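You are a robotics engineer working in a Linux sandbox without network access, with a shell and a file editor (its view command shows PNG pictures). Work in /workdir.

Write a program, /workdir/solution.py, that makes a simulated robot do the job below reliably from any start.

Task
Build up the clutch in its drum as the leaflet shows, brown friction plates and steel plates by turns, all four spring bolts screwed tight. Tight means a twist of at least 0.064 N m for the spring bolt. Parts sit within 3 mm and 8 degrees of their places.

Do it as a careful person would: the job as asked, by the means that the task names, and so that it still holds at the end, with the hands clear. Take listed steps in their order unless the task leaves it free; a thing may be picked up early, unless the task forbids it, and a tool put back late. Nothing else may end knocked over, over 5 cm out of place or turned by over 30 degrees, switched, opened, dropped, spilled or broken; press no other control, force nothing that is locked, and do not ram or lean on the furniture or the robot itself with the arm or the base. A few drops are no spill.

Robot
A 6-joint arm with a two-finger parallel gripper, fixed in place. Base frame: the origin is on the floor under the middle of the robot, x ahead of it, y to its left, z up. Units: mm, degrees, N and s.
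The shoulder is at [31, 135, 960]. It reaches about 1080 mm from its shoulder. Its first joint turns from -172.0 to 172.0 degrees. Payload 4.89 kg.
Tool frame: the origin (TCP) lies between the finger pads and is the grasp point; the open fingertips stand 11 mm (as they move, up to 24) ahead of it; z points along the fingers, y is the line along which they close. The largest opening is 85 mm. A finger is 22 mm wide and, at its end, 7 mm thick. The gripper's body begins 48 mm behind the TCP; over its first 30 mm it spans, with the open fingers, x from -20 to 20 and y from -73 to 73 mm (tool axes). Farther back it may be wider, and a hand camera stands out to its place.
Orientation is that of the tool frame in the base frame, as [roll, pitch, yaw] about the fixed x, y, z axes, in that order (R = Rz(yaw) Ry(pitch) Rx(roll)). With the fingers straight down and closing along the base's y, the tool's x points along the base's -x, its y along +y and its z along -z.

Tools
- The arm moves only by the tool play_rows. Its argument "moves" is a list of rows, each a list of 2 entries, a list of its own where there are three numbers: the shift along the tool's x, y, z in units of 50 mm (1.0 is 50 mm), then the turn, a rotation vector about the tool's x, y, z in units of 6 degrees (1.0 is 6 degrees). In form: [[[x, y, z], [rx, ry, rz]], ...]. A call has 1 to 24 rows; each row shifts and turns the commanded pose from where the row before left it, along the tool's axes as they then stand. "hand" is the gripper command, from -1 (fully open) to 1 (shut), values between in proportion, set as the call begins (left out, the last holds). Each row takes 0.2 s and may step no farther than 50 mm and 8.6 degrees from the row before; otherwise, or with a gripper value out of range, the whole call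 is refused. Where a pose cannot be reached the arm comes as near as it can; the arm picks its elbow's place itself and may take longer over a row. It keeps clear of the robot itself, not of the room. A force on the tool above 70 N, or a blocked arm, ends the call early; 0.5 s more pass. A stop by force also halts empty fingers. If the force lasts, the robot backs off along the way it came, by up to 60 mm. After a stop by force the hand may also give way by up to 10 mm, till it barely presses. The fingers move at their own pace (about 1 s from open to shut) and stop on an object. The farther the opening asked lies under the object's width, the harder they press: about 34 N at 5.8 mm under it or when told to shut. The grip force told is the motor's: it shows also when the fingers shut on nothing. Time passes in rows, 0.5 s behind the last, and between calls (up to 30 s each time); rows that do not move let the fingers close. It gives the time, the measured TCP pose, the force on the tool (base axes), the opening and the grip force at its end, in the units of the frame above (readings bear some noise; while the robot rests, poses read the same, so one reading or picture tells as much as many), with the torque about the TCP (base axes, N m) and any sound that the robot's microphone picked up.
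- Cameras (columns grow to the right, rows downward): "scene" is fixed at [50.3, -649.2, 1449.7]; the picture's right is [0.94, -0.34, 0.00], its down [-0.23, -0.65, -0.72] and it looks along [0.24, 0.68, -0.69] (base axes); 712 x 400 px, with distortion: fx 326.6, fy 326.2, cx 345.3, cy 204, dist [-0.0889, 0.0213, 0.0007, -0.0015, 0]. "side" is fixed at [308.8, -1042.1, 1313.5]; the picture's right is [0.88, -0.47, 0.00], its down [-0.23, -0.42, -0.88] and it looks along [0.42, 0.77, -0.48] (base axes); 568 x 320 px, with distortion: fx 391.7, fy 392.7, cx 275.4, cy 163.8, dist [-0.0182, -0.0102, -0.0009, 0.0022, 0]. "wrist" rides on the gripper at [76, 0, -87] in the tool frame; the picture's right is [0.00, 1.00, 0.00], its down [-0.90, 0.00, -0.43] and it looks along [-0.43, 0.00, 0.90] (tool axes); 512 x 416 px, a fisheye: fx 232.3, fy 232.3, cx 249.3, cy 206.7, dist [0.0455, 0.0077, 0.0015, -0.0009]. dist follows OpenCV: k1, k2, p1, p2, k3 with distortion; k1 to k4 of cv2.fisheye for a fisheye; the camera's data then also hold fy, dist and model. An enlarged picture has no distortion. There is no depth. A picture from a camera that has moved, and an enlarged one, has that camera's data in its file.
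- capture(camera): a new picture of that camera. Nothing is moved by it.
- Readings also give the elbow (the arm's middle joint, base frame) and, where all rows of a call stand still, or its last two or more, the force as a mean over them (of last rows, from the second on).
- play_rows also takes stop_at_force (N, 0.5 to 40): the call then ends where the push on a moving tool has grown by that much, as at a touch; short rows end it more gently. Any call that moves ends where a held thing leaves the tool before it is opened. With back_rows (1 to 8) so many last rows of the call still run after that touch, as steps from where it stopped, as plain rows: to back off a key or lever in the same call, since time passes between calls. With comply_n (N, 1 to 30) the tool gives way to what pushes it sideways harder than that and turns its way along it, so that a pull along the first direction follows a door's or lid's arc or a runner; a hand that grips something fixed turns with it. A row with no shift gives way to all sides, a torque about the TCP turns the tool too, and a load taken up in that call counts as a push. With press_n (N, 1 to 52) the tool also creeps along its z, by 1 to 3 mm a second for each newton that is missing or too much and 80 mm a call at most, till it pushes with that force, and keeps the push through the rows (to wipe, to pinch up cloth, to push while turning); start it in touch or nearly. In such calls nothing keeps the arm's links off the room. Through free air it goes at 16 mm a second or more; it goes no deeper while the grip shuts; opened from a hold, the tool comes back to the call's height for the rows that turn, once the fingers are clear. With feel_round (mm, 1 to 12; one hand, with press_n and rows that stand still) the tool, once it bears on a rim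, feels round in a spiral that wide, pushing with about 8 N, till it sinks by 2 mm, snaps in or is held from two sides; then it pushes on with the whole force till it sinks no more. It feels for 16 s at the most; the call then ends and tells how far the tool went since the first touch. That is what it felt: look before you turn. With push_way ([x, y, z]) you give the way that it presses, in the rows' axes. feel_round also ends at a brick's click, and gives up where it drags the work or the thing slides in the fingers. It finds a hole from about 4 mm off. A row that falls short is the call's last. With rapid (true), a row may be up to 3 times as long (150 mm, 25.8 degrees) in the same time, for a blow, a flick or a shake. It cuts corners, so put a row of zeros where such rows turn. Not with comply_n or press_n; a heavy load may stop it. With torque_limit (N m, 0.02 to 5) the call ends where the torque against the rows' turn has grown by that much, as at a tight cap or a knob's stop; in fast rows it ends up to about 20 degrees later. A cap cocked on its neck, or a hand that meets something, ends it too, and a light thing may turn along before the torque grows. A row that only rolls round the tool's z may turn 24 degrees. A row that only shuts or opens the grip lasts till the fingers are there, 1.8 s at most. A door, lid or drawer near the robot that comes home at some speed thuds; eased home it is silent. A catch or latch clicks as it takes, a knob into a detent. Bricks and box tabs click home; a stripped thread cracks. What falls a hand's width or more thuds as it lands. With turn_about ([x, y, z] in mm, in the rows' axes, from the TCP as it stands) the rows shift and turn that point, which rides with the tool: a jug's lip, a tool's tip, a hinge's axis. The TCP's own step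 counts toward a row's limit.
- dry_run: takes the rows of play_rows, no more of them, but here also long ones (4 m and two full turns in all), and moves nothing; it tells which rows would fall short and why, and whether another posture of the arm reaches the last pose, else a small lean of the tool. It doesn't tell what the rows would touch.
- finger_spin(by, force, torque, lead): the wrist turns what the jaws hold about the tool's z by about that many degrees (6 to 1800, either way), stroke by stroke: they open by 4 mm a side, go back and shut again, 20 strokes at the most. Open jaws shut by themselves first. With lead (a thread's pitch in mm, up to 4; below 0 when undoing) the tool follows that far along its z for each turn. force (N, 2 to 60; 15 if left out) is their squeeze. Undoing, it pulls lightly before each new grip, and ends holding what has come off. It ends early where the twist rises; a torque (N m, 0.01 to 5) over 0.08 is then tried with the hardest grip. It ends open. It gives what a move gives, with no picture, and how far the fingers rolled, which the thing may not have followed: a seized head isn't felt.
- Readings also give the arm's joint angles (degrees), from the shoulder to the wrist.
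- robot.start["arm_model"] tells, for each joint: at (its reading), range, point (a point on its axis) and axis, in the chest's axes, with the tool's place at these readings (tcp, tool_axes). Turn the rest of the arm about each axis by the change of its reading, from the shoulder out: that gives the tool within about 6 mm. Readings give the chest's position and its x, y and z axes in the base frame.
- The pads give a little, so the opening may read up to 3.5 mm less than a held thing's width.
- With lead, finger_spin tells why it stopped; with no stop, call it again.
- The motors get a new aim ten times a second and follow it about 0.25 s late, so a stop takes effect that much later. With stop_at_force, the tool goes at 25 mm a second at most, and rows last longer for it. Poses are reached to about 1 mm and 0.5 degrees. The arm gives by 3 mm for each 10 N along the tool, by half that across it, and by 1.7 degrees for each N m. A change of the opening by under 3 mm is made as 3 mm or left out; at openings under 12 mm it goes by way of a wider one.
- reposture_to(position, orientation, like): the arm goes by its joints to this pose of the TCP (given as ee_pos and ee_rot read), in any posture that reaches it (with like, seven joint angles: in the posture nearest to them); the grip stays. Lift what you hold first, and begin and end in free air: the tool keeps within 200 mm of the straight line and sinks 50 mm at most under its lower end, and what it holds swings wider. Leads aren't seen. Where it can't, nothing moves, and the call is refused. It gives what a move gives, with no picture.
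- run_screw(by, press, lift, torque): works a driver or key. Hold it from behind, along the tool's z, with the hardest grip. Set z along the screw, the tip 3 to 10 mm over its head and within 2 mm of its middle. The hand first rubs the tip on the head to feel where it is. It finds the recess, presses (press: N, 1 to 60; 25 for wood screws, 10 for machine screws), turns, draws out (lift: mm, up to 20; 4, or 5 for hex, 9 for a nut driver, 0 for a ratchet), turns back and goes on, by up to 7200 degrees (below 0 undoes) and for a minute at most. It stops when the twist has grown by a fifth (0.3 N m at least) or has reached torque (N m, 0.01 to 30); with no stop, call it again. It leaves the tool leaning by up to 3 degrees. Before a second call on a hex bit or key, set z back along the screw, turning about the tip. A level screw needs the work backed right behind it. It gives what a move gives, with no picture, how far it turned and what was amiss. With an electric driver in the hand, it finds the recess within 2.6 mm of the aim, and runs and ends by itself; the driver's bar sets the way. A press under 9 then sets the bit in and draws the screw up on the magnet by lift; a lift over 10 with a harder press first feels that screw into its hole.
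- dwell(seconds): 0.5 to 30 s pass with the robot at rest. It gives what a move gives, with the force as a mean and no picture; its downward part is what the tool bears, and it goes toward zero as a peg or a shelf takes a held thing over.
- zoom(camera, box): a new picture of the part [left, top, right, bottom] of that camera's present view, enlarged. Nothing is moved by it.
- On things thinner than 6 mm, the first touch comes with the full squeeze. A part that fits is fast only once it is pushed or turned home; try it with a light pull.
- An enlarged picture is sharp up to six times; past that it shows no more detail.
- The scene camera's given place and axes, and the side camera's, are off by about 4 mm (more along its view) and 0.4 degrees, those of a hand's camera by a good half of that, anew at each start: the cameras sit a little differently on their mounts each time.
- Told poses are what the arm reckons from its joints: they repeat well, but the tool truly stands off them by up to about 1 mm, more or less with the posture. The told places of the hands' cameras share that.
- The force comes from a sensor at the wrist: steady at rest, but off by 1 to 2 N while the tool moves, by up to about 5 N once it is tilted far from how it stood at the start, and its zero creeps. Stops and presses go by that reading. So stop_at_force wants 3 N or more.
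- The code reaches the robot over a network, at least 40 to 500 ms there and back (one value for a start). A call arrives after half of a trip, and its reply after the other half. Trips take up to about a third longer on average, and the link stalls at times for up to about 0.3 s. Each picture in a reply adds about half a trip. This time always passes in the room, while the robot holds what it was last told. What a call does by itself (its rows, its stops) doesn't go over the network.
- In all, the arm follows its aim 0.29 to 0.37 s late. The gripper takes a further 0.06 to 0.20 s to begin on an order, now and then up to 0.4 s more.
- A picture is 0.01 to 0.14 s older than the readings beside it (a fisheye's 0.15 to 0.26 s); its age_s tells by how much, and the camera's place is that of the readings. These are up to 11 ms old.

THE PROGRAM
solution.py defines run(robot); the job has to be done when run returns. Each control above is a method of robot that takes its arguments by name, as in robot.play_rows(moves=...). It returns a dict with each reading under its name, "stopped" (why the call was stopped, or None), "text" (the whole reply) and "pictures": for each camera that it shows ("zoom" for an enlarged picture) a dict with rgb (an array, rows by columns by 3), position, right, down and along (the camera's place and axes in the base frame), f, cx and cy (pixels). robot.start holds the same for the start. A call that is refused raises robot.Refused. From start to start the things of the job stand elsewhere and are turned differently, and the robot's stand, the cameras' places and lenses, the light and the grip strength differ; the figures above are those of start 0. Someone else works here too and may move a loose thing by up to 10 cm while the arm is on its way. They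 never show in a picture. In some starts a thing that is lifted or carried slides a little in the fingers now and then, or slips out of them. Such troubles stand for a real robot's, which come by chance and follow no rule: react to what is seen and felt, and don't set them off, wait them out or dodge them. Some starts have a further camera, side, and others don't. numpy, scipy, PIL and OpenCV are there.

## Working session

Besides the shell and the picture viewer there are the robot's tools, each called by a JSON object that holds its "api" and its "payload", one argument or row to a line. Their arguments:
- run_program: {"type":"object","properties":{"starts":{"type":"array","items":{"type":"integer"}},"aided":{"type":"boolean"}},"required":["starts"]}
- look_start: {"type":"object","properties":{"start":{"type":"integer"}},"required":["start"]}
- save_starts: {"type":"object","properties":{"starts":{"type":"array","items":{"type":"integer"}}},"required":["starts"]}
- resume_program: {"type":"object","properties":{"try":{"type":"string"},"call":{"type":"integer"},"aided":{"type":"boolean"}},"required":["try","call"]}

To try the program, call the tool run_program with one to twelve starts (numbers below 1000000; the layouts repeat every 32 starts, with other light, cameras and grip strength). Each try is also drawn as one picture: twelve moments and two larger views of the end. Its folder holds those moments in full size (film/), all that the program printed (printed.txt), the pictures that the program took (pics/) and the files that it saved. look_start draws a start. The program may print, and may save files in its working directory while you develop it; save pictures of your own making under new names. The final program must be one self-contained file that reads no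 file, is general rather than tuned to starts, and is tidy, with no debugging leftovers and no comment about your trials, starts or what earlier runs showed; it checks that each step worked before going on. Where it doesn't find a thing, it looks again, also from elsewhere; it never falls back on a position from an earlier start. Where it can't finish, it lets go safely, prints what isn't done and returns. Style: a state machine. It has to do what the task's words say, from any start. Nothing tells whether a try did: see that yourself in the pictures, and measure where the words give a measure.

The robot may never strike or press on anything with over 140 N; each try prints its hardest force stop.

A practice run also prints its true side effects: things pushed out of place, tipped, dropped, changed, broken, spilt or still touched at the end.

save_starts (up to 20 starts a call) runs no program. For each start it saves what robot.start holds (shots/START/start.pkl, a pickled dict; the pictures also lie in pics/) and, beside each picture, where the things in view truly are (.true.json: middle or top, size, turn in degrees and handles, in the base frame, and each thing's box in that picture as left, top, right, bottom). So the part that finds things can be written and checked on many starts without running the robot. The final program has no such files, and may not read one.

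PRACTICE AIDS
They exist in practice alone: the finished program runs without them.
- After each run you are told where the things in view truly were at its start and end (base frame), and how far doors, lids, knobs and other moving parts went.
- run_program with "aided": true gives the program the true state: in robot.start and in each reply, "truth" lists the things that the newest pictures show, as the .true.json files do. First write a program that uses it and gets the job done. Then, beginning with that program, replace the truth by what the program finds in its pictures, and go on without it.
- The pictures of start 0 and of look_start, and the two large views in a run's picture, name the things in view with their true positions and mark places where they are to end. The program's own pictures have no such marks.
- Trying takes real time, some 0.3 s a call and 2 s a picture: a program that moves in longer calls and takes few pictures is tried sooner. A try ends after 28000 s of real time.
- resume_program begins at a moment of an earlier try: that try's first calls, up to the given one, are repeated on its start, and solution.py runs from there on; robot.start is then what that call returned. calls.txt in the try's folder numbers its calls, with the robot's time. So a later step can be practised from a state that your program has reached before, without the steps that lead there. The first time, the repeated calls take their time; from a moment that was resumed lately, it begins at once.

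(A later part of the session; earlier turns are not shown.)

```bash
cd /workdir && cat src/d_vision.py src/e_bench.py
```

```text
# ------------------------------------------------------------------- seeing

def camera_pose(picture):
    axes = Rotation.from_matrix(np.array([picture['right'], picture['down'], picture['along']]).T)
    return Pose(picture['position'], axes.as_matrix())


class Camera:
    """The wrist camera.  `error` is its true pose relative to the told one, `grey` its colour cast."""

    def __init__(self, arm):
        self.arm = arm
        picture = arm.robot.start['pictures']['wrist']
        self.lens = {key: picture[key] for key in ('f', 'cx', 'cy', 'dist')}
        self.size = np.array(picture['rgb'].shape[1::-1])
        self.mount = arm.pose.inv @ camera_pose(picture)
        self.error = Pose()
        self.grey = np.ones(3, np.float32)

    def look(self, centre, radius):
        """An enlarged picture that shows a ball round the centre."""
        middle = (self.arm.pose @ self.mount).inv(centre)
        rim = middle + arc(radius, 0, 16)[:, :3] @ swing(UP, unit(middle)).T
        off = np.arctan2(np.hypot(rim[:, 0], rim[:, 1]), rim[:, 2])
        off = off * (1 + sum(k * off ** (2 * i + 2) for i, k in enumerate(self.lens['dist'])))
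        pixels = unit(rim[:, :2]) * off[:, None] * self.lens['f'] + [self.lens['cx'], self.lens['cy']]
        low = np.clip(pixels.min(0), 0, self.size - 40)
        high = np.clip(pixels.max(0), low + 30, self.size)
        reply = self.arm.robot.zoom(camera='wrist', box=[int(v) for v in (*low, *high)])
        return View(reply['pictures']['zoom'], self, self.arm.opening, centre)

    def calibrate(self, drum, views):
        """Learns its error and colour cast from views of the empty drum; returns the drum's pose and how well it fits."""
        spread, points = [8, 8, 8, 2, 3, 3, 3, 0.4, 0.4, 0.4], DRUM.edges[::20, :3]
        singly = [identify(DRUM, drum(DRUM.middle), [view], [drum.R], 6, 10)[0] for view in views]
        pixels = np.array([view.pixels(pose(points)) for view, pose in zip(views, singly)])

        def model(x):
            return drum.varied([*x[:3], 0, 0, x[3]]), self.error.varied(x[4:])

        def residuals(x):
            pose, error = model(x)
            return ([view.pixels(pose(points), view.told @ error) for view in views] - pixels).ravel()
        drum, self.error = model(solve(residuals, np.zeros(len(spread)), spread, 8))
        x, share = adjust(DRUM, [visible_edges(DRUM, drum, view) for view in views], views, model, spread, 1.0)
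        drum, self.error = model(x)
        metal = drum(DRUM.skin[DRUM.skin[:, 2] > DRUM_FLOOR - 0.1][::10])
        colours = np.vstack([view.sample(view.image, view.pixels(metal))[view.shows(metal)] for view in views])
        colours = colours[(colours.max(1) < 240) & (colours.min(1) > 50)]
        self.grey = np.median(colours / colours.mean(1, keepdims=True), 0)
        return drum, share


class View:
    """One enlarged picture and the place that it was taken from."""

    def __init__(self, picture, camera, opening, centre):
        self.camera, self.centre = camera, np.array(centre, float)
        self.told = camera_pose(picture)
        self.tool = self.told @ camera.mount.inv
        self.hand = hand_shape(round(opening))
        self.f, self.middle = picture['f'], np.array([picture['cx'], picture['cy']])
        self.image = cv2.GaussianBlur(picture['rgb'].astype(np.float32), (0, 0), 0.8)
        self.frame = (cv2.blur(self.image.max(2), (9, 9)) > 6).astype(np.uint8)
        self.frame[:6] = self.frame[-6:] = self.frame[:, :6] = self.frame[:, -6:] = 0
        self.clear = self.without([(self.hand, self.tool)], self.frame, 3)
        self.fields = {}

    @property
    def eye(self):
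        return self.told @ self.camera.error

    def pixels(self, points, eye=None):
        q = (eye or self.eye).inv(points)
        return self.f * q[..., :2] / np.maximum(q[..., 2:], 8.0) + self.middle

    def on_plane(self, p, z):
        """Where the line of sight through a point meets a level plane."""
        sight = p - self.eye.p
        return p + sight * (z - p[2]) / min(sight[2], -1.0)

    def grain(self, p):
        """Size of a pixel at a place."""
        return max(self.eye.inv(p)[2], 8.0) / self.f

    def without(self, things, mask, margin):
        """The mask with the pixels taken out that these things cover."""
        mask = mask.copy()
        for shape, pose in things:
            for lump in shape.lumps:
                outline = cv2.convexHull(self.pixels(pose(lump)).round().astype(np.int32))
                cv2.fillConvexPoly(mask, outline, 0)
        return cv2.erode(mask, np.ones((2 * margin + 1,) * 2, np.uint8))

    @staticmethod
    def sample(image, pixels, smooth=True):
        pixels = np.asarray(pixels, np.float32)
        flat = pixels.reshape(-1, pixels.shape[-2], 2)
        values = cv2.remap(image, flat, None, cv2.INTER_LINEAR if smooth else cv2.INTER_NEAREST)
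        return values.reshape(pixels.shape[:-1] + image.shape[2:])

    def shows(self, points):
        """Which points are in the picture and not behind the hand."""
        points = np.atleast_2d(points)
        pixels = self.pixels(points)
        shown = self.sample(self.clear, pixels, False) > 0
        close = ~shown & (self.sample(self.frame, pixels, False) > 0) & (self.tool.inv(points)[:, 2] < 45)
        if close.any():
            shown[close] = ~self.hand.hides(self.tool.inv(points[close]), self.tool.inv(self.eye.p))
        return shown

    def laid_on(self, places, image, mask):
        """An image and its mask as they fall on a grid of places."""
        pixels = self.pixels(places)
        blur = 0.45 * apart(places[0, 0], places[0, 1]) / self.grain(self.centre)
        image = cv2.GaussianBlur(image, (0, 0), blur) if blur > 0.6 else image
        return self.sample(image, pixels), self.sample(mask, pixels, False)

    def blue(self):
        """Bright where the springs' colour is, with the gaps between their coils filled."""
        image = self.image / self.camera.grey
        blue = 2.5 * np.minimum(cv2.GaussianBlur(image[..., 2] - image[..., 1], (0, 0), 0.7), 42)
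        size = 2 * int(1.4 / self.grain(self.centre)) + 3
        return cv2.morphologyEx(blue, cv2.MORPH_CLOSE, cv2.getStructuringElement(cv2.MORPH_ELLIPSE, (size, size)))

    def bronze(self):
        """Bright where the washer's colour is, in light and shade alike."""
        red, _, blue = np.moveaxis(self.image / self.camera.grey, 2, 0)
        return cv2.GaussianBlur(260 * (red - blue) / (red + blue + 16), (0, 0), 0.7)

    def image_for(self, shape):
        return self.blue if shape is SPRING else self.bronze if shape is WASHER else self.image

    def agreement(self, shape, places, directions, blur):
        """How well edges of the picture run along the given ones, from -1 to 1 for each."""
        key = (isinstance(shape, Sleeve) and shape, round(max(1.0, blur / self.grain(self.centre))))
        if key not in self.fields:
            self.fields[key] = edge_field(self.image_for(shape), self.frame, key[1])
        pixels = self.pixels(places)
        along = unit(self.pixels(places[:1] + directions) - pixels[:1])
        field = self.sample(self.fields[key], pixels)
        return -field[..., 0] * (along[..., 0] ** 2 - along[..., 1] ** 2) - field[..., 1] * 2 * along[..., 0] * along[..., 1]

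    def match(self, shape, edges, reach, eye=None):
        """For each edge point the picture's edge within reach: pixel, normal, found."""
        pixels = self.pixels(edges[:, :3], eye)
        along = unit(self.pixels(edges[:, :3] + 0.2 * edges[:, 3:6], eye) - pixels)
        normal = np.c_[along[:, 1], -along[:, 0]]
        offsets = np.arange(-reach - 1, reach + 1.01, 0.5)
        track = pixels[:, None] + normal[:, None] * offsets[:, None]
        before, middle, after = (np.atleast_3d(self.sample(self.image_for(shape), track + k * along[:, None]))
                                 for k in (-1.5, 0, 1.5))
        profile = (before + middle + after) / 3
        change = profile[:, 2:] - profile[:, :-2]
        slope = np.linalg.norm(change, axis=2)
        lengthwise = np.linalg.norm(after - before, axis=2)[:, 2:-2] / 3
        inner = slope[:, 1:-1]
        peaks = (inner >= slope[:, :-2]) & (inner >= slope[:, 2:]) & (inner > 4) & (lengthwise < 0.6 * inner)
        peaks &= edges[:, 6:] * change[:, 1:-1].sum(2) <= 0
        merit = peaks * np.sqrt(inner) * np.exp(-(offsets[2:-2] / reach) ** 2)
        rows, best = np.arange(len(edges)), merit.argmax(1)
        a, b, c = (slope[rows, best + k] for k in range(3))
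        offset = offsets[best + 2] + 0.25 * (a - c) / np.minimum(a - 2 * b + c, -1e-6)
        return pixels + normal * offset[:, None], normal, merit.max(1) > 0


def edge_field(image, mask, blur):
    """Edge direction (as a doubled angle) times a strength that levels off at 1."""
    image = cv2.GaussianBlur(image, (0, 0), blur)
    gx, gy = (np.atleast_3d(cv2.Sobel(image, -1, *order, scale=np.hypot(blur, 1) / 8)) for order in ((1, 0), (0, 1)))
    xx, yy, xy = (gx * gx).sum(2), (gy * gy).sum(2), (gx * gy).sum(2)
    half = 40 if image.ndim == 3 else 100
    return np.dstack([xx - yy, 2 * xy]) * (mask / (xx + yy + half))[..., None].astype(np.float32)


def tint_field(image, mask, tint):
    """The direction in which a tint grows, times a strength that levels off at 1."""
    amount = cv2.GaussianBlur(np.log(image + 10) @ np.float32(tint), (0, 0), 1.0)
    slope = np.dstack([cv2.Sobel(amount, -1, *order, scale=1 / 8) for order in ((1, 0), (0, 1))])
    return slope * (mask / np.sqrt((slope ** 2).sum(2) + 0.04 ** 2))[..., None].astype(np.float32)


def visible_edges(shape, pose, view, others=()):
    """A thing's edge points (own axes) that nothing hides; a spring's don't show against another spring either."""
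    edges = shape.seen_from(pose.inv(view.eye.p))
    points = pose(edges[:, :3])
    shown = view.shows(points)
    for other, place in others:
        beyond = (points - view.eye.p) * (shape is other is SPRING)
        shown &= ~other.hides(place.inv(points + beyond), place.inv(view.eye.p))
    return edges[shown]


def solve(residuals, x, spread, scale):
    """One robust Gauss-Newton step; x is expected to lie within `spread` of zero."""
    r = residuals(x)
    slopes = np.stack([(residuals(x + 1e-3 * e) - r) / 1e-3 for e in np.eye(len(x))], 1)
    prior, step = 1 / np.square(spread), np.zeros(len(x))
    for _ in range(6):
        weights = 1 / (1 + ((r + slopes @ step) / scale) ** 2) ** 2
        step = -np.linalg.solve(slopes.T @ (slopes * weights[:, None]) + np.diag(prior), slopes.T @ (weights * r) + prior * x)
    return x + step


def adjust(shape, edges, views, model, spread, slack):
    """Finds the numbers with which `model` lays the edges on the pictures.

    The model turns them into the thing's pose and the camera's error.  Returns
    the numbers and the share of the edge points that were found.
    """
    x = np.zeros(len(spread))
    seen = [(view, e, view.grain(model(x)[0](shape.middle))) for view, e in zip(views, edges) if len(e)]
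    fine = 0.5 if isinstance(shape, Sleeve) else 0.25
    for length in [*np.geomspace(max(slack, 0.5), 0.5, 3 + int(slack > 1.5) + 2 * int(slack > 3)), 0.5]:
        pose, error = model(x)
        reaches = [max(2.0, max(length, 2 * fine) / grain) for _, _, grain in seen]
        matches = [view.match(shape, placed(e, pose), reach, view.told @ error) for (view, e, _), reach in zip(seen, reaches)]

        def residuals(x):
            pose, error = model(x)
            return np.concatenate([((view.pixels(pose(e[:, :3]), view.told @ error) - pixels) * normal).sum(1)[found] / max(1, fine / grain)
                                   for (view, e, grain), (pixels, normal, found) in zip(seen, matches)])
        x = solve(residuals, x, spread, max(0.7, np.mean(reaches) / 3))
    return x, float((abs(residuals(x)) < 1.0).sum() / sum(len(e) for e in edges))


def fit(shape, guess, views, spread, slack=2.0, others=(), axes=None):
    """Fits a thing's pose; returns it with the share of its visible edges that were found.

    `spread` tells how far it may be shifted and turned from the guess, in its own axes or the given ones.
    """
    edges = [visible_edges(shape, guess, view, others) for view in views]
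    if sum(len(e) for e in edges) < max(12, 0.1 * len(shape.edges)):
        return guess, 0.0
    middle = Pose(guess(shape.middle), guess.R if axes is None else axes)
    from_middle = middle.inv @ guess

    def model(x):
        return middle.varied(x) @ from_middle, views[0].camera.error
    x, share = adjust(shape, edges, views, model, spread, slack)
    return model(x)[0], share


def search(shape, turns, places, views, blur, others=()):
    """For each orientation the place of the thing's middle that suits the pictures best; the best pose first."""
    centre, found = places.mean(0), []
    for R in turns:
        pose = Pose(centre - R @ shape.middle, R)
        scores, count = np.zeros(len(places)), 10
        for view in views:
            edges = placed(visible_edges(shape, pose, view, others), pose)
            if len(edges):
                scores += view.agreement(shape, edges[:, :3] + (places - centre)[:, None], edges[:, 3:6], blur).sum(1)
                count += len(edges)
        found.append((scores.max() / count, pose.shifted(places[scores.argmax()] - centre)))
    return sorted(found, key=lambda item: -item[0])


def sightings(shape, views, centre, half, yaws, count):
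    """Where a thing's outline shows best, with its underside on the level of the centre: (score, pose)."""
    outline, lift = shape.outline, UP * shape.outline[0, 2]
    radius = np.linalg.norm(outline[:, :2], axis=1).max()
    grain = float(np.clip(radius / 28, 1.2, 3.0))
    places = centre + lift + grid(half + radius, grain)
    field, cover = 0, 0
    for view in views:
        image, clear = view.laid_on(places, view.image, view.clear)
        clear = cv2.erode(clear, np.ones((5, 5), np.uint8))
        field = field + (tint_field(image, clear, shape.tint) if shape.tint else edge_field(image, clear, 1.0))
        cover = cover + clear
    field = field / np.maximum(cover, 1)[..., None].astype(np.float32)
    size, scores = int(radius / grain) + 2, []
    for yaw in yaws:
        edges = placed(outline, level((0, 0, 0), yaw))
        columns, rows = (edges[:, :2] / grain + size).round().astype(int).T
        x, y = edges[:, 3], edges[:, 4]
        weights = np.c_[-y, x] if shape.tint else np.c_[y * y - x * x, -2 * x * y]
        kernel = np.zeros((2 * size + 1, 2 * size + 1, 2), np.float32)
        np.add.at(kernel, (rows, columns), weights / len(edges))
        scores.append(sum(cv2.filter2D(field[..., i], -1, kernel[..., i], borderType=cv2.BORDER_CONSTANT) for i in (0, 1)))
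    score, turned, found = np.max(scores, 0), np.argmax(scores, 0), []
    while len(found) < count and score.max() > 0.15:
        row, column = np.unravel_index(score.argmax(), score.shape)
        found.append((float(score.max()), level(places[row, column] - lift, yaws[turned[row, column]])))
        cv2.circle(score, (int(column), int(row)), int(0.3 * radius / grain), 0, -1)
    return found


def resting_turns(shape):
    """The orientations in which a thing is looked for."""
    spins = np.arange(0, shape.period, min(15.0, 220 / shape.radius)) if shape.period > 1 else [0]
    turns = []
    for tilt in shape.tilts:
        if tilt % 180 == 0:
            turns += [about_z(spin) @ turn([0, tilt, 0]) for spin in spins]
        else:
            turns += [about_z(way) @ turn([0, tilt, 0]) @ about_z(spin) for way in range(0, 360, 20) for spin in spins[::2]]
    return turns


def best_fit(shape, turns, places, views, step, spread, others=(), axes=None):
    """Searches and fits; a fit that rests on a small part of the thing's edges counts for less."""
    fits = []
    for _, pose in search(shape, turns, places, views, 0.6 * step, others)[:3]:
        pose, share = fit(shape, pose, views, spread, 1.5 * step, others, axes)
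        seen = max(len(visible_edges(shape, pose, view, others)) / len(shape.seen_from(pose.inv(view.eye.p))) for view in views)
        fits.append((pose, share * min(1.0, seen / 0.4)))
    return max(fits, key=lambda found: found[1])


def identify(shape, spot, views, turns, wide, deep, others=()):
    """The best fit of a thing whose middle is `wide` across and `deep` along the first view's sight of a spot."""
    step = float(np.clip(wide / 3, 1.0, 2.0))
    heights = spot[2] + grid(deep, 2.5 * step)[0, :, 0]
    places = np.vstack([views[0].on_plane(spot, z) + grid(wide, step).reshape(-1, 3) for z in heights])
    spread = [4, 4, 6, 15, 15, 15] if shape.radius < 17 else [4, 4, 6, 5, 5, 5]
    return best_fit(shape, turns, places, views, step, spread, others)

# ---------------------------------------------------------------- the bench

FOUND = {DRUM: 0.55, KIT: 0.45, RACK: 0.45, HUB: 0.5, PRESSURE: 0.58, FRICTION: 0.45, STEEL: 0.55,
         WASHER: 0.42, SPRING: 0.55, BOLT: 0.5}
SMALL = (WASHER, SPRING, BOLT)


class Thing:
    def __init__(self, shape, pose):
        self.shape, self.pose = shape, pose

    def __iter__(self):
        return iter((self.shape, self.pose))

    @property
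    def middle(self):
        return self.pose(self.shape.middle)

    @property
    def heights(self):
        return self.pose(self.shape.corners)[:, 2]


def at_rest(shape, pose):
    """A measured pose with the tilt at which the thing lies on a level top, if it is near that."""
    tilts, tolerance = {BOLT: (BOLT.tilts, 7), SPRING: ((90,), 7), WASHER: ((0,), 3)}.get(shape, ((0,), 1))
    tilt = min(tilts, key=lambda tilt: abs(tilt - pose.tilt))
    if abs(tilt - pose.tilt) > tolerance:
        return pose
    R = swing(pose.axis, about_z(bearing(pose.axis)) @ turn([0, tilt, 0]) @ UP) @ pose.R
    return Pose(pose(shape.middle) - R @ shape.middle, R)


def blobs(mask, places, least, most):
    """Middles of the patches of a mask whose area lies in a range, the largest first."""
    count, _, stats, middles = cv2.connectedComponentsWithStats(mask)
    areas = stats[:, cv2.CC_STAT_AREA] * apart(places[0, 0], places[0, 1]) ** 2
    return [places[int(middles[i, 1]), int(middles[i, 0])] for i in np.argsort(-areas) if i and least < areas[i] < most]


def morphed(image, kind, size):
    return cv2.morphologyEx(image, kind, np.ones((size, size), np.uint8))


class Bench:
    """What is known of the things on the bench, and how they are found in pictures."""

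    def __init__(self, drum):
        self.drum = drum
        self.fixed = [drum, Thing(BASE, drum.pose)]
        self.loose, self.fitted = [], []
        self.keep_out = Thing(KEEP_OUT, drum.pose @ Pose((150, 0, 0)))

    @property
    def top(self):
        return self.drum.pose.p[2]

    @property
    def things(self):
        return self.fixed + self.loose + self.fitted

    def near(self, p, distance, but=None):
        return [thing for thing in self.things if thing is not but and apart(thing.middle, p) < distance + thing.shape.radius]

    def known(self, shape):
        return [thing for thing in self.things if thing.shape is shape]

    def missing(self, shape):
        return {KIT: 1, RACK: 2}.get(shape, ORDER.count(shape)) - len(self.known(shape))

    def in_front(self, p, but=None):
        """The things that may hide something at a place."""
        return [thing for thing in self.near(p, 75, but) if thing.shape not in (RACK, BASE)]

    def lying_on(self, part):
        """The loose things that would be lifted along with a flat part."""
        if part.shape in (SPRING, BOLT):
            return []
        radii = np.hypot(*part.shape.corners[:, :2].T)
        inner = radii.min() if part.shape in (WASHER, FRICTION, STEEL) else 0
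        found = []
        for thing in self.loose:
            points = (part.pose.inv @ thing.pose)(thing.shape.skin)
            radius = np.hypot(*points[:, :2].T)
            over = points[(radius > inner + 1) & (radius < radii.max() + 2), 2]
            if thing is not part and len(over) > 5 and over.mean() > part.shape.outline[0, 2] - 0.5:
                found.append(thing)
        return found

    def spots(self, shape, views, centre, half):
        """Rough middles of what may be a thing of this shape, each with the views to judge it by and its turns."""
        if shape.outline is None:
            return [(spot, [view] + [v for v in views if v is not view], resting_turns(shape))
                    for view in views for spot in self.patches(shape, view, centre, half)]
        board = shape in (KIT, RACK)
        yaws = np.arange(0, 90, 200 / shape.radius) if board else [0]
        levels = [0] if board else [RAIL_TOP, 3] + [DRUM_TOP] * (apart(centre, self.drum.middle) < half + 60)
        found = [sighting for z in levels for sighting in sightings(shape, views, at_height(centre, self.top + z), half, yaws, 10)]
        found.sort(key=lambda sighting: -sighting[0])
        return [(pose(shape.middle), views,
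                 [about_z(pose.yaw + yaw) for yaw in range(0, shape.period, 90)] if board else resting_turns(shape))
                for score, pose in found if score > 0.25]

    def patches(self, shape, view, centre, half):
        """Blue patches for springs, patches of bright metal for bolts, that no known part accounts for."""
        places = at_height(centre, self.top + 20) + grid(half, 1.0)
        accounted = [SPRING] if shape is SPRING else [DRUM] + ORDER
        mask = view.without([thing for thing in self.near(centre, 1.5 * half) if thing.shape in accounted], view.clear, 2)
        image, mask = view.laid_on(places, view.image / view.camera.grey, mask)
        if shape is SPRING:
            blue = image[..., 2] - image[..., 1] > 0.22 * (image[..., 2] + 12)
            return blobs(morphed(blue * mask, cv2.MORPH_CLOSE, 5), places, 60, 2000)
        white = image.min(2)
        surround = morphed(morphed(cv2.medianBlur(white, 5), cv2.MORPH_CLOSE, 9), cv2.MORPH_OPEN, 31)
        metal = (white > 1.2 * surround + 8) & (white > 0.8 * image.max(2))
        return blobs(morphed(metal * mask, cv2.MORPH_CLOSE, 7), places, 20, 700)[:8]

    def taken(self, shape, p):
        """Whether a known thing is where the middle of a thing of this shape would be."""
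        if shape in SMALL:
            return any(np.linalg.norm(thing.middle - p) < 13 for thing in self.things if thing.shape in SMALL)
        return any(np.linalg.norm((thing.middle - p) * [1, 1, 0.3]) < 10 for thing in self.things if thing.shape not in SMALL)

    def discover(self, shape, views, centre, half):
        """Adds the things of this shape that the views show and that aren't known yet."""
        found, tried = [], []
        for spot, seen, turns in self.spots(shape, views, centre, half):
            if len(tried) >= 12 or sum(share > FOUND[shape] + 0.2 for share, _ in found) >= self.missing(shape):
                break
            if self.taken(shape, spot) or any(apart(spot, p) < 8 for p in tried + [thing.middle for _, thing in found]):
                continue
            rim = spot + arc(0.7 * shape.radius, 0, 12)[:, :3]
            seen = [view for view in seen if view.shows(rim).mean() > (0.8 if shape in SMALL + (KIT,) else 0.4)]
            if len(seen) < (2 if shape.outline is None else 1):
                continue
            if shape.outline is not None:
                seen.sort(key=lambda view: view.grain(spot) / view.shows(rim).mean() ** 2)
            tried.append(spot)
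            wide, deep = (7, 18) if shape.outline is None else (5, 10)
            pose, share = identify(shape, spot, seen[:3], turns, wide, deep, self.in_front(spot))
            thing = Thing(shape, pose)
            log('identify', spot, thing, share, len(seen))
            if share > FOUND[shape] and thing.heights.min() > self.top - 5:
                found.append((share, thing))
        for _, thing in sorted(found, key=lambda item: -item[0]):
            if self.missing(shape) > 0 and not self.taken(shape, thing.middle):
                (self.fixed if shape in (KIT, RACK) else self.loose).append(thing)
```

```bash
cd /workdir && cat src/f_grips.py && sed -n 1,300p src/g_job.py
```

```text
# -------------------------------------------------------------------- grips

# The tilts at which a part may be set down, with what speaks against each.
SET_DOWN = {SPRING: ((0, 0), (0, 180), (12, 90)), BOLT: ((0, 54), (20, 114), (30, 0))}
MOST_LEAN = 58


class Grip:
    """The tool's pose in a part's axes and the openings that go with it.

    `closing` turns the closing line about the part's axis and `lean` tips the
    tool about that line.  The point `height` up the part's axis comes to lie
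    `across` from the middle of the pads and `overlap` behind the fingertips.
    A grip that is `flush` takes a flat part off a bare top with the corners
    of the pads, which touch the top.
    """

    def __init__(self, cost, closing, lean, height, across, overlap, width, room, hold, flush=False):
        self.cost, self.closing, self.width, self.hold, self.flush = cost, closing, width, hold, flush
        self.inside = hold > width
        self.entry = width - room if self.inside else width + room
        self.release = width - 3.5 if self.inside else width + 6
        R = about_z(closing) @ turn([0, lean, 0]) @ HAND_DOWN
        self.tool = Pose(UP * height - R @ [across, 0, tip_lead(width) - overlap], R)

    def centred(self, pose):
        """A part's pose in the tool's axes once the fingers have brought it between them."""
        pinch = self.tool([0, 0, tip_lead(self.width) - 3])
        R = pose.R if self.width > 30 else swing(pose.R @ self.tool.R[:, 1], [0.0, 1.0, 0.0]) @ pose.R
        return Pose(pose(pinch) * [1, 0, 1] - R @ pinch, R)


def rim_grips(shape, closings, leans, width, hold):
    """Grips on the inner or outer rim of a flat ring, with the lowest corner of the fingers below its underside."""
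    middle = shape.height / 2
    for closing, lean in itertools.product(closings, leans):
        sine, cosine = abs(np.sin(np.radians(lean))), np.cos(np.radians(lean))
        for cost, below, room in [(0, 2.5 + 2 * sine, 9), (2, 2.0, 5)] + [(20, 0, 5)] * (abs(lean) >= 24):
            corner = min(11.0, (middle + below) / max(2 * sine, 1e-6))
            yield Grip(cost + abs(lean) / 5, closing, lean, middle, np.sign(lean) * (corner - 11),
                       (middle + below - corner * sine) / cosine, width, room, hold, flush=bool(below == 0))


def shaft_grips(closings, leans, height, width, hold, overlaps, cost=0.0):
    """Grips on something upright or round, from any of the given sides."""
    for closing, lean, (extra, overlap) in itertools.product(closings, leans, overlaps):
        for across, room in itertools.product((0, -5, 5), (9, 5)):
            awkward = min(abs(lean), 60) / 5 + 4 * (lean < -30) + abs(across) / 3 + (9 - room) / 2
            yield Grip(cost + extra + awkward, closing, lean, height, across, overlap, width, room, hold)


def lean_cost(tool):
    lean = between(-tool.axis, UP)
    return (lean / 14) ** 2 if lean <= MOST_LEAN else np.inf


def room_cost(room):
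    return 2.5 * max(0.0, 3.5 - room) ** 2


def set_down_cost(shape, grip):
    """How awkward it is to set a part down from this grip, tipped about the closing line."""
    costs = []
    for (cost, tilt), side in itertools.product(SET_DOWN[shape], (-1, 1)):
        part = Pose(R=turn(side * tilt * grip.tool.R[:, 1]))
        tool = part @ grip.tool
        room = tool(hand_shape(round(grip.width)).corners)[:, 2].min() - part(shape.corners)[:, 2].min()
        costs.append(cost + lean_cost(tool) + room_cost(room) if room > 1.2 else np.inf)
    return min(costs)


@functools.lru_cache(None)
def grips_for(shape, direct):
    """The grips on a part; with a direct one it can be put straight into the clutch."""
    def within(limit, step):
        return [lean * step for lean in range(-(limit // step), limit // step + 1)]
    every = range(0, 360, 10)
    if shape is WASHER:
        return list(rim_grips(shape, every, within(48, 8), 38, 30))
    if shape is FRICTION:
        return list(rim_grips(shape, every, within(36 if direct else 44, 4), 73.3, 78))
    if shape is STEEL:
        return list(rim_grips(shape, range(0, 360, 30), within(40 if direct else 44, 2), 66.8, 72))
    if shape is HUB:
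        return list(shaft_grips(range(45, 360, 90), [0] if direct else within(24, 8), 40, 63.6, 0, [(0, 12), (4, 4)]))
    if shape is PRESSURE:
        grips = shaft_grips(range(0, 360, 90) if direct else every, [0] if direct else within(32, 4), 16, 20.8, 0, [(0, 8), (1, 5)])
        return [grip for grip in grips if not direct or abs(grip.tool.p[:2]).max() < 1]
    if shape is SPRING:
        leans = within(56, 8) if direct else [lean for lean in within(120, 15) if abs(lean) >= 60]
        grips = list(shaft_grips(every, leans, 15 if direct else 11, 19, 13, [(0, 5.5), (3, 3), (8, 1.5)]))
        if not direct:
            for closing, room in itertools.product(every, (9, 5)):
                for end in (-90, 90):
                    grip = Grip(14 + (9 - room) / 2, 0, 0, 0, 0, 4, SPRING_LENGTH, room, 18)
                    grip.tool = Pose(shape.middle, about_z(closing) @ turn([end, 0, 0])) @ grip.tool
                    grips.append(grip)
        return grips
    by_flange = list(shaft_grips(every, within(40, 8) if direct else within(144, 6), SHANK + 1.25, 21, 0, [(0, 4.5), (3, 3)], 8))
    if not direct:
        for grip in by_flange:
            grip.cost += set_down_cost(shape, grip)
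        return [grip for grip in by_flange if grip.cost < np.inf]
    by_head = [grip for closing in every
               for grip in shaft_grips([closing], within(12, 6), 20, HEAD_WIDTH, 0, [(0, 2.5), (3, 1.5)], abs(wrap(closing - 30, 60)) / 6)]
    return by_head + by_flange


class Surroundings:
    """The things round a place, as the hand might run into them."""

    def __init__(self, arm, bench, p, but=None):
        self.arm, self.top = arm, bench.top
        points = np.vstack([thing.pose(thing.shape.skin) for thing in bench.near(p, 400, but) + [bench.keep_out]])
        self.tall = points[points[:, 2] > self.top + 22][::8]
        self.points = points[(np.hypot(*(points - p)[:, :2].T) < 190) & (points[:, 2] > self.top + 3)]

    def gap(self, shape, pose, flush=False):
        """About how much room a thing would have; if it is flush, apart from the top that it stands on."""
        corners = pose(shape.corners)
        low, high = corners.min(0) - [6, 6, -2.5 if flush else 6], corners.max(0) + 6
        near = ((self.points > low) & (self.points < high)).all(1)
        return min(corners[:, 2].min() - self.top + 6 * flush, shape.gap(pose.inv(self.points[near])))

    def room(self, tool, openings, flush=False):
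        """About how much room the hand would have, with a margin for the camera and the wrist."""
        wrist = np.array(self.arm.posture(tool)[2])
        least = min(np.linalg.norm(self.tall[:, None] - wrist, axis=2).min(), wrist[:, 2].min() - self.top - RAIL_TOP) - 70
        least = min(least, self.gap(CAMERA_HOUSING, tool))
        for opening in openings:
            if least > -2:
                least = min(least, self.gap(hand_shape(round(opening)), tool, flush))
        return least


def cheapest(options, room_of, least):
    """Of (cost, ...) options the cheapest, once a lack of room has been added to the cost."""
    best = (np.inf, None)
    for option in sorted(options, key=lambda option: option[0]):
        if option[0] >= best[0]:
            break
        room = room_of(option)
        if room >= least:
            best = min(best, (option[0] + room_cost(room), option), key=lambda item: item[0])
    return best


def posture_cost(arm, tool):
    """What speaks against a tool pose; infinite where the arm can't take it or lift from it."""
    if not arm.reaches(tool.raised(25)):
        return np.inf
    return lean_cost(tool) + abs(arm.posture(tool)[1]) / 90


def plan_grip(arm, bench, part, direct, least, tried):
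    """The best grip on a part as it lies, unlike the tool poses that were tried before: (cost, grip), or (inf, None)."""
    surroundings = Surroundings(arm, bench, part.middle, but=part)
    upright = part.pose.inv.R @ UP
    options = []
    for grip in grips_for(part.shape, direct):
        if grip.tool.axis @ upright < -0.55:
            tool = part.pose @ grip.tool
            repeats = sum(apart(tool.p, old.p) < 25 and abs(tool.R[:, 1] @ old.R[:, 1]) > 0.93 for old in tried)
            options.append((grip.cost + 5 * repeats + posture_cost(arm, tool), grip, tool))

    def room_of(option):
        _, grip, tool = option
        return surroundings.room(tool, (grip.entry, grip.width), grip.flush)
    cost, option = cheapest(options, room_of, least)
    return cost, option and option[1]


def plan_release(arm, surroundings, grip, in_hand, seats):
    """Of (cost, pose) seats for the held part the one that the hand gets to best: (cost, pose)."""
    options = [(cost + posture_cost(arm, seat @ in_hand.inv), seat) for cost, seat in seats]

    def room_of(option):
        return surroundings.room((option[1] @ in_hand.inv).raised(4 * (grip.inside or grip.width > 30)), (grip.release, grip.width))
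    cost, option = cheapest(options, room_of, 0.3)
    return cost, option and option[1]

# ------------------------------------------------------------------ the job

TIGHT = 0.11
THREAD_PITCH = 1.0
SCREWED_DOWN = 1.3      # how far over its place a tight bolt may be seen
BOLT_REST = 5.8         # how far over its place a bolt stands before it is turned
REACH_ALONG = 440       # how far to either side of the drum the hand goes to look
TRIES = 12
UPRIGHT = [about_z(spin) for spin in range(0, BOLT.period, 15)]


def log(*items):
    pass


class GiveUp(Exception):
    """The job can't be finished."""


class Job:
    """The state machine: each state is a method that returns the next one."""

    def __init__(self, robot):
        self.robot = robot
        self.arm = Arm(robot)
        self.camera = Camera(self.arm)
        self.bench = None
        self.part = None        # the thing that is being moved
        self.aside = False      # whether it is only being moved out of the way, or to a better place
        self.grip = None
        self.in_hand = None     # its pose in the tool's axes, while it is held
        self.seat = None        # the pose in which it is to be let go
        self.wanted = None      # the shape that is being looked for
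        self.clues = {}         # for each shape the places where one went missing
        self.shifted = []       # things that have been put aside
        self.bare_top = []      # places where the hub has stood
        self.tight = False      # whether the twist on the last bolt rose
        self.tried = []         # tool poses of the grips that were tried in this step
        self.tries = 0

    def work(self, state):
        try:
            while state:
                state = state()
        except (GiveUp, self.robot.Refused) as reason:
            self.give_up(reason)

    def count_try(self, failure):
        self.tries += 1
        if self.tries > TRIES:
            raise GiveUp(failure)

    def give_up(self, reason):
        log('GiveUp:', reason)
        left = ORDER[len(self.bench.fitted):] if self.bench else ORDER
        print(f'Not finished: {reason}. Still to be fitted: {", ".join(shape.name for shape in left) or "nothing"}.')
        with contextlib.suppress(GiveUp, self.robot.Refused):
            if self.in_hand:
                self.put_aside()
            self.arm.move(self.arm.drawn_in(self.arm.aim.raised(80)))
            self.arm.set_hand(FULL_OPENING)

    # -- moving and looking

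    def lowest(self, tool):
        """Height of the lowest point of the hand and its load."""
        things = [Thing(hand_shape(round(self.arm.opening)), tool), Thing(CAMERA_HOUSING, tool)]
        if self.in_hand:
            things.append(Thing(self.part.shape, tool @ self.in_hand))
        return min(thing.heights.min() for thing in things)

    def travel(self, goal):
        """Goes to a pose over everything that stands on the way; tells whether the load came along."""
        arm = self.arm
        for margin in (12, 70):
            ends = (arm.aim, goal)
            if self.bench:
                passed = [thing for p in np.linspace(arm.aim.p, goal.p, 12) for thing in self.bench.near(p, 110)]
                clear = margin + max([self.bench.top + 40] + [thing.heights.max() for thing in passed])
                ends = [arm.drawn_in(pose.raised(max(0.0, clear - self.lowest(pose)))) for pose in ends]
            if not arm.move(*ends, goal, settle=True):
                return True
            if arm.lost_load and self.in_hand:
                return False
            arm.rest()
        raise GiveUp('the way is blocked')

    def pointing_at(self, p, distance, yaw=0.0):
        """The pose nearest to upright from which the tool points at a place; yaw counts from straight outward."""
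        out = self.arm.outward(p)
        for lean in range(0, 46, 2):
            back = turn(-lean * heading(out + 90)) @ UP
            pose = Pose(p + distance * back, hand_down(out + yaw, back))
            if self.arm.reaches(pose, 8):
                break
        return self.arm.drawn_in(pose)

    def view_from(self, pose, centre, radius):
        if self.bench:
            highest = max([self.bench.top] + [thing.heights.max() for thing in self.bench.near(pose.p, 110)])
            pose = self.arm.drawn_in(pose.raised(max(0.0, highest + 10 - self.lowest(pose))))
        self.travel(pose)
        return self.camera.look(centre, radius)

    def yaw_of(self, tool):
        """A tool's yaw, counted from straight outward."""
        return wrap(Pose(R=tool.R @ HAND_DOWN).yaw - self.arm.outward(tool.p))

    def look_into_drum(self, z, radius, distance=75):
        """Two views of the clutch, the first from the side on which the camera is."""
        centre = at_height(self.bench.drum.pose.p, max(z, self.bench.top + DRUM_TOP))
        yaw = float(np.clip(self.yaw_of(self.arm.aim), -100, 100))
        self.arm.set_hand(60)
        return [self.view_from(self.pointing_at(centre, distance, way), centre, radius) for way in (yaw, yaw - np.copysign(100, yaw))]

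    def scan(self, p, distance=160, radius=125, turned=0):
        """Looks round a place from two sides for all that is missing."""
        yaws = sorted((turned - 70, turned + 70), key=lambda yaw: abs(self.yaw_of(self.arm.aim) - yaw))
        views = [self.view_from(self.pointing_at(p, distance, yaw), p, radius) for yaw in yaws]
        for shape in (HUB, PRESSURE, FRICTION, STEEL, WASHER, SPRING, BOLT, KIT):
            if self.bench.missing(shape) > 0:
                self.bench.discover(shape, views, p, radius)

    def lose_sight_of(self, *places):
        """Notes where the part may be, so that it is looked for there first."""
        self.wanted = self.part.shape
        self.clues[self.wanted] = list(places) + self.clues.get(self.wanted, [])[:2]
        return self.search

    # -- the clutch so far

    @property
    def step(self):
        return ORDER[len(self.bench.fitted)]

    @property
    def clutch(self):
        return [self.bench.drum] + self.bench.fitted

    def final_pose(self, shape):
        """Where the next part belongs."""
        bench = self.bench
        drum, stack = bench.drum.pose, [thing.shape for thing in bench.fitted]
        if shape in (WASHER, HUB):
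            return drum.raised(DRUM_FLOOR + WASHER.height * (shape is HUB))
        hub = bench.fitted[1].pose
        plates = HUB_FLANGE + sum(plate.height for plate in stack if plate in (FRICTION, STEEL))
        if shape in (SPRING, BOLT):
            z = plates + PRESSURE.outline[0, 2] if shape is SPRING else POST_TOP - SHANK
            return level(hub(POSTS[stack.count(shape)] + UP * z))
        return level(at_height(drum.p if shape is FRICTION else hub.p, hub.p[2] + plates), drum.yaw if shape is FRICTION else hub.yaw)

    def accept(self, pose, views):
        """Counts the part as fitted.  The hub has play on its shaft, so its turn is measured anew."""
        bench = self.bench
        self.part.pose, self.tries, self.tried = pose, 0, []
        bench.fitted.append(self.part)
        if len(bench.fitted) > 2:
            hub = bench.fitted[1]
            seen, share = fit(HUB, hub.pose, views, [0.2, 0.2, 0.05, 0.05, 0.05, 3], 2.0, [t for t in self.clutch if t is not hub])
            log('hub', seen.yaw, share)
            if share > 0.45:
                hub.pose = level(hub.pose.p, seen.yaw)
        return self.choose

    def seats(self):
        """The poses, with their costs, in which the held part may be let go in the clutch."""
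        shape = self.part.shape
        final = self.final_pose(shape)
        tips = (final @ self.in_hand.inv)(hand_shape(round(self.grip.width - 3.5)).corners)[:, 2].min()
        rises = [(0, 0.0)]
        if self.grip.inside:
            rises = [(0, self.bench.fitted[1].pose.p[2] + HUB_WALL_TOP + 0.6 - tips)]
        elif shape is WASHER:
            rises = [(0, SHAFT_TOP - WASHER.height - DRUM_FLOOR)]
        elif shape is PRESSURE:
            rises = [(0, 0.0), (25, 18.0)]
        elif shape is SPRING:
            rises = [(0, 0.5), (3, 8.0), (6, 15.0)]
        elif shape is BOLT:
            rises = [(0, BOLT_REST)]
        step = shape.period if shape in (HUB, FRICTION, STEEL, PRESSURE) else 10
        return [(cost, level(final.p + UP * rise, final.yaw + yaw)) for cost, rise in rises for yaw in range(0, 360, step)]

    def places_aside(self, part):
        """Free places for a part, as (cost, point on the surface)."""
        bench, small = self.bench, part.shape in SMALL
        places = [p + [x, y, 0] for p in self.bare_top for x, y in ((0, 0), (20, 0), (0, 20), (0, -20))[:4 if small else 1]]
        for rack in bench.known(RACK):
            if part.shape is WASHER:
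                spots = itertools.product((-52, 52), (-100, 0, 100), (RAIL_TOP,))
            else:
                spots = [(0, y, BOARD_TOP) for y in (-100, 0, 100)] if small else itertools.product((-80, 80), (-75, 75), (RAIL_TOP,))
            places += [rack.pose(spot) for spot in spots]
        reach = np.hypot(*part.shape.corners[:, :2].T).max() + (25 if small else 3)
        others = np.vstack([thing.pose(thing.shape.skin[::5]) for thing in bench.things if thing is not part and thing.shape is not RACK])
        return [(apart(p, part.middle) / 150 + max(0.0, apart(p, self.arm.shoulder) - 800) / 10, p) for p in places
                if np.hypot(*(others - p)[:, :2].T).min() > reach and apart(p, part.middle) > (10 if small else 110)]

    def seats_aside(self, p):
        """Poses in which the held part lies steady at a place, the handier for the next grip the cheaper."""
        shape, across = self.part.shape, self.arm.outward(p) + 90
        closing = bearing(self.in_hand.R[1]) - 90
        seats = []
        for cost, tilt in SET_DOWN.get(shape, ((0, 0),)):
            for way, spin in itertools.product(range(0, 360, 30), (0, 180) if tilt % 180 else (0,)):
                R = about_z(across + way) @ turn([0, tilt, 0]) @ about_z(spin - closing)
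                if shape is SPRING and abs(self.in_hand.R[1, 2]) > 0.7:
                    R = R @ about_z(closing - bearing(self.in_hand.R[2]))
                origin = at_height(p - R @ shape.middle, p[2] - (shape.corners @ R[2]).min())
                seats.append((cost + abs(wrap(way, 180)) / 8 * (tilt % 180 > 0), Pose(origin, R)))
        return seats

    # -- states: getting to know the bench

    def find_drum(self):
        self.count_try('the drum could not be measured')
        self.arm.set_hand(FULL_OPENING)
        for distance, way in itertools.product((780, 600), (-12, -42, 18, -72, 48, 78)):
            centre = self.arm.shoulder + distance * heading(way) - UP * 210
            view = self.view_from(self.pointing_at(centre, 320), centre, 270)
            found = [sighting for rise in range(-80, 81, 20)
                     for sighting in sightings(DRUM, [view], view.on_plane(centre, centre[2] + rise), 230, range(0, 90, 3), 1)]
            for _, base in sorted(found, key=lambda sighting: -sighting[0])[:2]:
                pose, share = identify(DRUM, base(DRUM.middle), [view], [base.R], 12, 40)
                log('drum', way, pose, share)
                if share > FOUND[DRUM]:
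                    out = self.arm.outward(pose.p)
                    self.bench = Bench(Thing(DRUM, level(pose.p, out + wrap(pose.yaw - out, 90))))
                    return self.calibrate
        raise GiveUp('the drum was not found')

    def calibrate(self):
        """Measures the drum and the camera's seat on the hand, from four sides and by a touch."""
        arm, drum = self.arm, self.bench.drum
        centre = drum.pose(UP * DRUM_TOP)
        views = [self.view_from(self.pointing_at(centre, 90, yaw), drum.middle + UP * 15, 85) for yaw in (-110, -35, 40, 115)]
        drum.pose, share = self.camera.calibrate(drum.pose, views)
        log('calibrated', drum, self.camera.error, share)
        if share < FOUND[DRUM]:
            self.camera.error = Pose()
            return self.find_drum

        arm.set_hand(45)
        touch = Pose(drum.pose(UP * (DRUM_FLOOR + tip_lead(arm.opening))), hand_down(drum.pose.yaw))
        arm.move(self.pointing_at(touch.p, 70), touch.raised(14))
        felt = arm.move(touch.raised(-14), step=2, stop_at_force=4)
        rise = arm.pose.p[2] - touch.p[2]
        arm.move(self.pointing_at(centre, 90))
        if not felt or abs(rise) > 9:
            return self.find_drum
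        self.camera.error = self.camera.error.shifted(self.camera.mount.R.T @ UP * -rise)
        self.bench, self.tries = Bench(Thing(DRUM, drum.pose.raised(rise))), 0
        log('touch', rise, self.bench.drum, self.camera.error, self.camera.grey)
        arm.set_hand(FULL_OPENING)
        return self.survey

    def survey(self):
        """Finds the large things from high up, then the small ones round the drum."""
        bench = self.bench
        frame = bench.drum.pose.raised(RAIL_TOP)
        stations = [frame([-70, y, 0]) for y in (REACH_ALONG, 230, 0, -230, -REACH_ALONG)]
        views = [self.view_from(self.pointing_at(p, 300), p, 215) for p in stations]
        for shape in (HUB, PRESSURE, FRICTION, STEEL, RACK):
            bench.discover(shape, views, frame([-70, 0, 0]), 520)
        for x, y in ((-165, -70), (-20, -130), (-150, -190), (-130, 70), (-20, 130)):
            if any(bench.missing(shape) for shape in SMALL + (KIT,)):
                self.scan(frame([x, y, 0]))
        log('survey', {shape.name: bench.missing(shape) for shape in FOUND if shape is not DRUM and bench.missing(shape)})
        self.wanted = next((shape for shape in ORDER if bench.missing(shape)), None)
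        return self.search if self.wanted else self.choose

    def search(self):
        """Looks for a part: where it went missing, near its like, and all over the bench once it is needed."""
        bench, shape = self.bench, self.wanted
        frame = bench.drum.pose.raised(RAIL_TOP)
        missing = bench.missing(shape)
        needed = shape is self.step and missing == ORDER[len(bench.fitted):].count(shape)
        kin = [thing.middle for thing in bench.loose + bench.fixed if thing.shape in ((KIT,) if shape in SMALL else (PRESSURE, shape))]
        clues = [frame(np.clip(frame.inv(p), [-400, -REACH_ALONG, 0], [60, REACH_ALONG, 0]))
                 for p in self.clues.get(shape) or kin[:1] or [frame([-165, 0, 0])]]
        distance, radius, rows, columns = (160, 125, 3, 8) if shape in SMALL else (200, 165, 2, 6)
        stations = [frame([x, y, 0]) for x in np.linspace(-200, 30, rows) for y in np.linspace(-REACH_ALONG, REACH_ALONG, columns)]
        stations.sort(key=lambda p: apart(p, clues[0]))
        self.arm.set_hand(FULL_OPENING)
        for turned in (0, 60) if needed else (0,):
            for p in clues + stations[:None if needed else 5]:
                self.scan(p, distance, radius, turned)
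                if bench.missing(shape) == missing and p is clues[-1] and shape in self.clues:
                    self.search_clutch(shape)
                if bench.missing(shape) < missing:
                    return self.choose
        if needed:
            raise GiveUp(f'no {shape.name} was found')
        return self.choose

    def search_clutch(self, shape):
        """Looks for a part that has fallen into the drum or onto the clutch."""
        bench = self.bench
```

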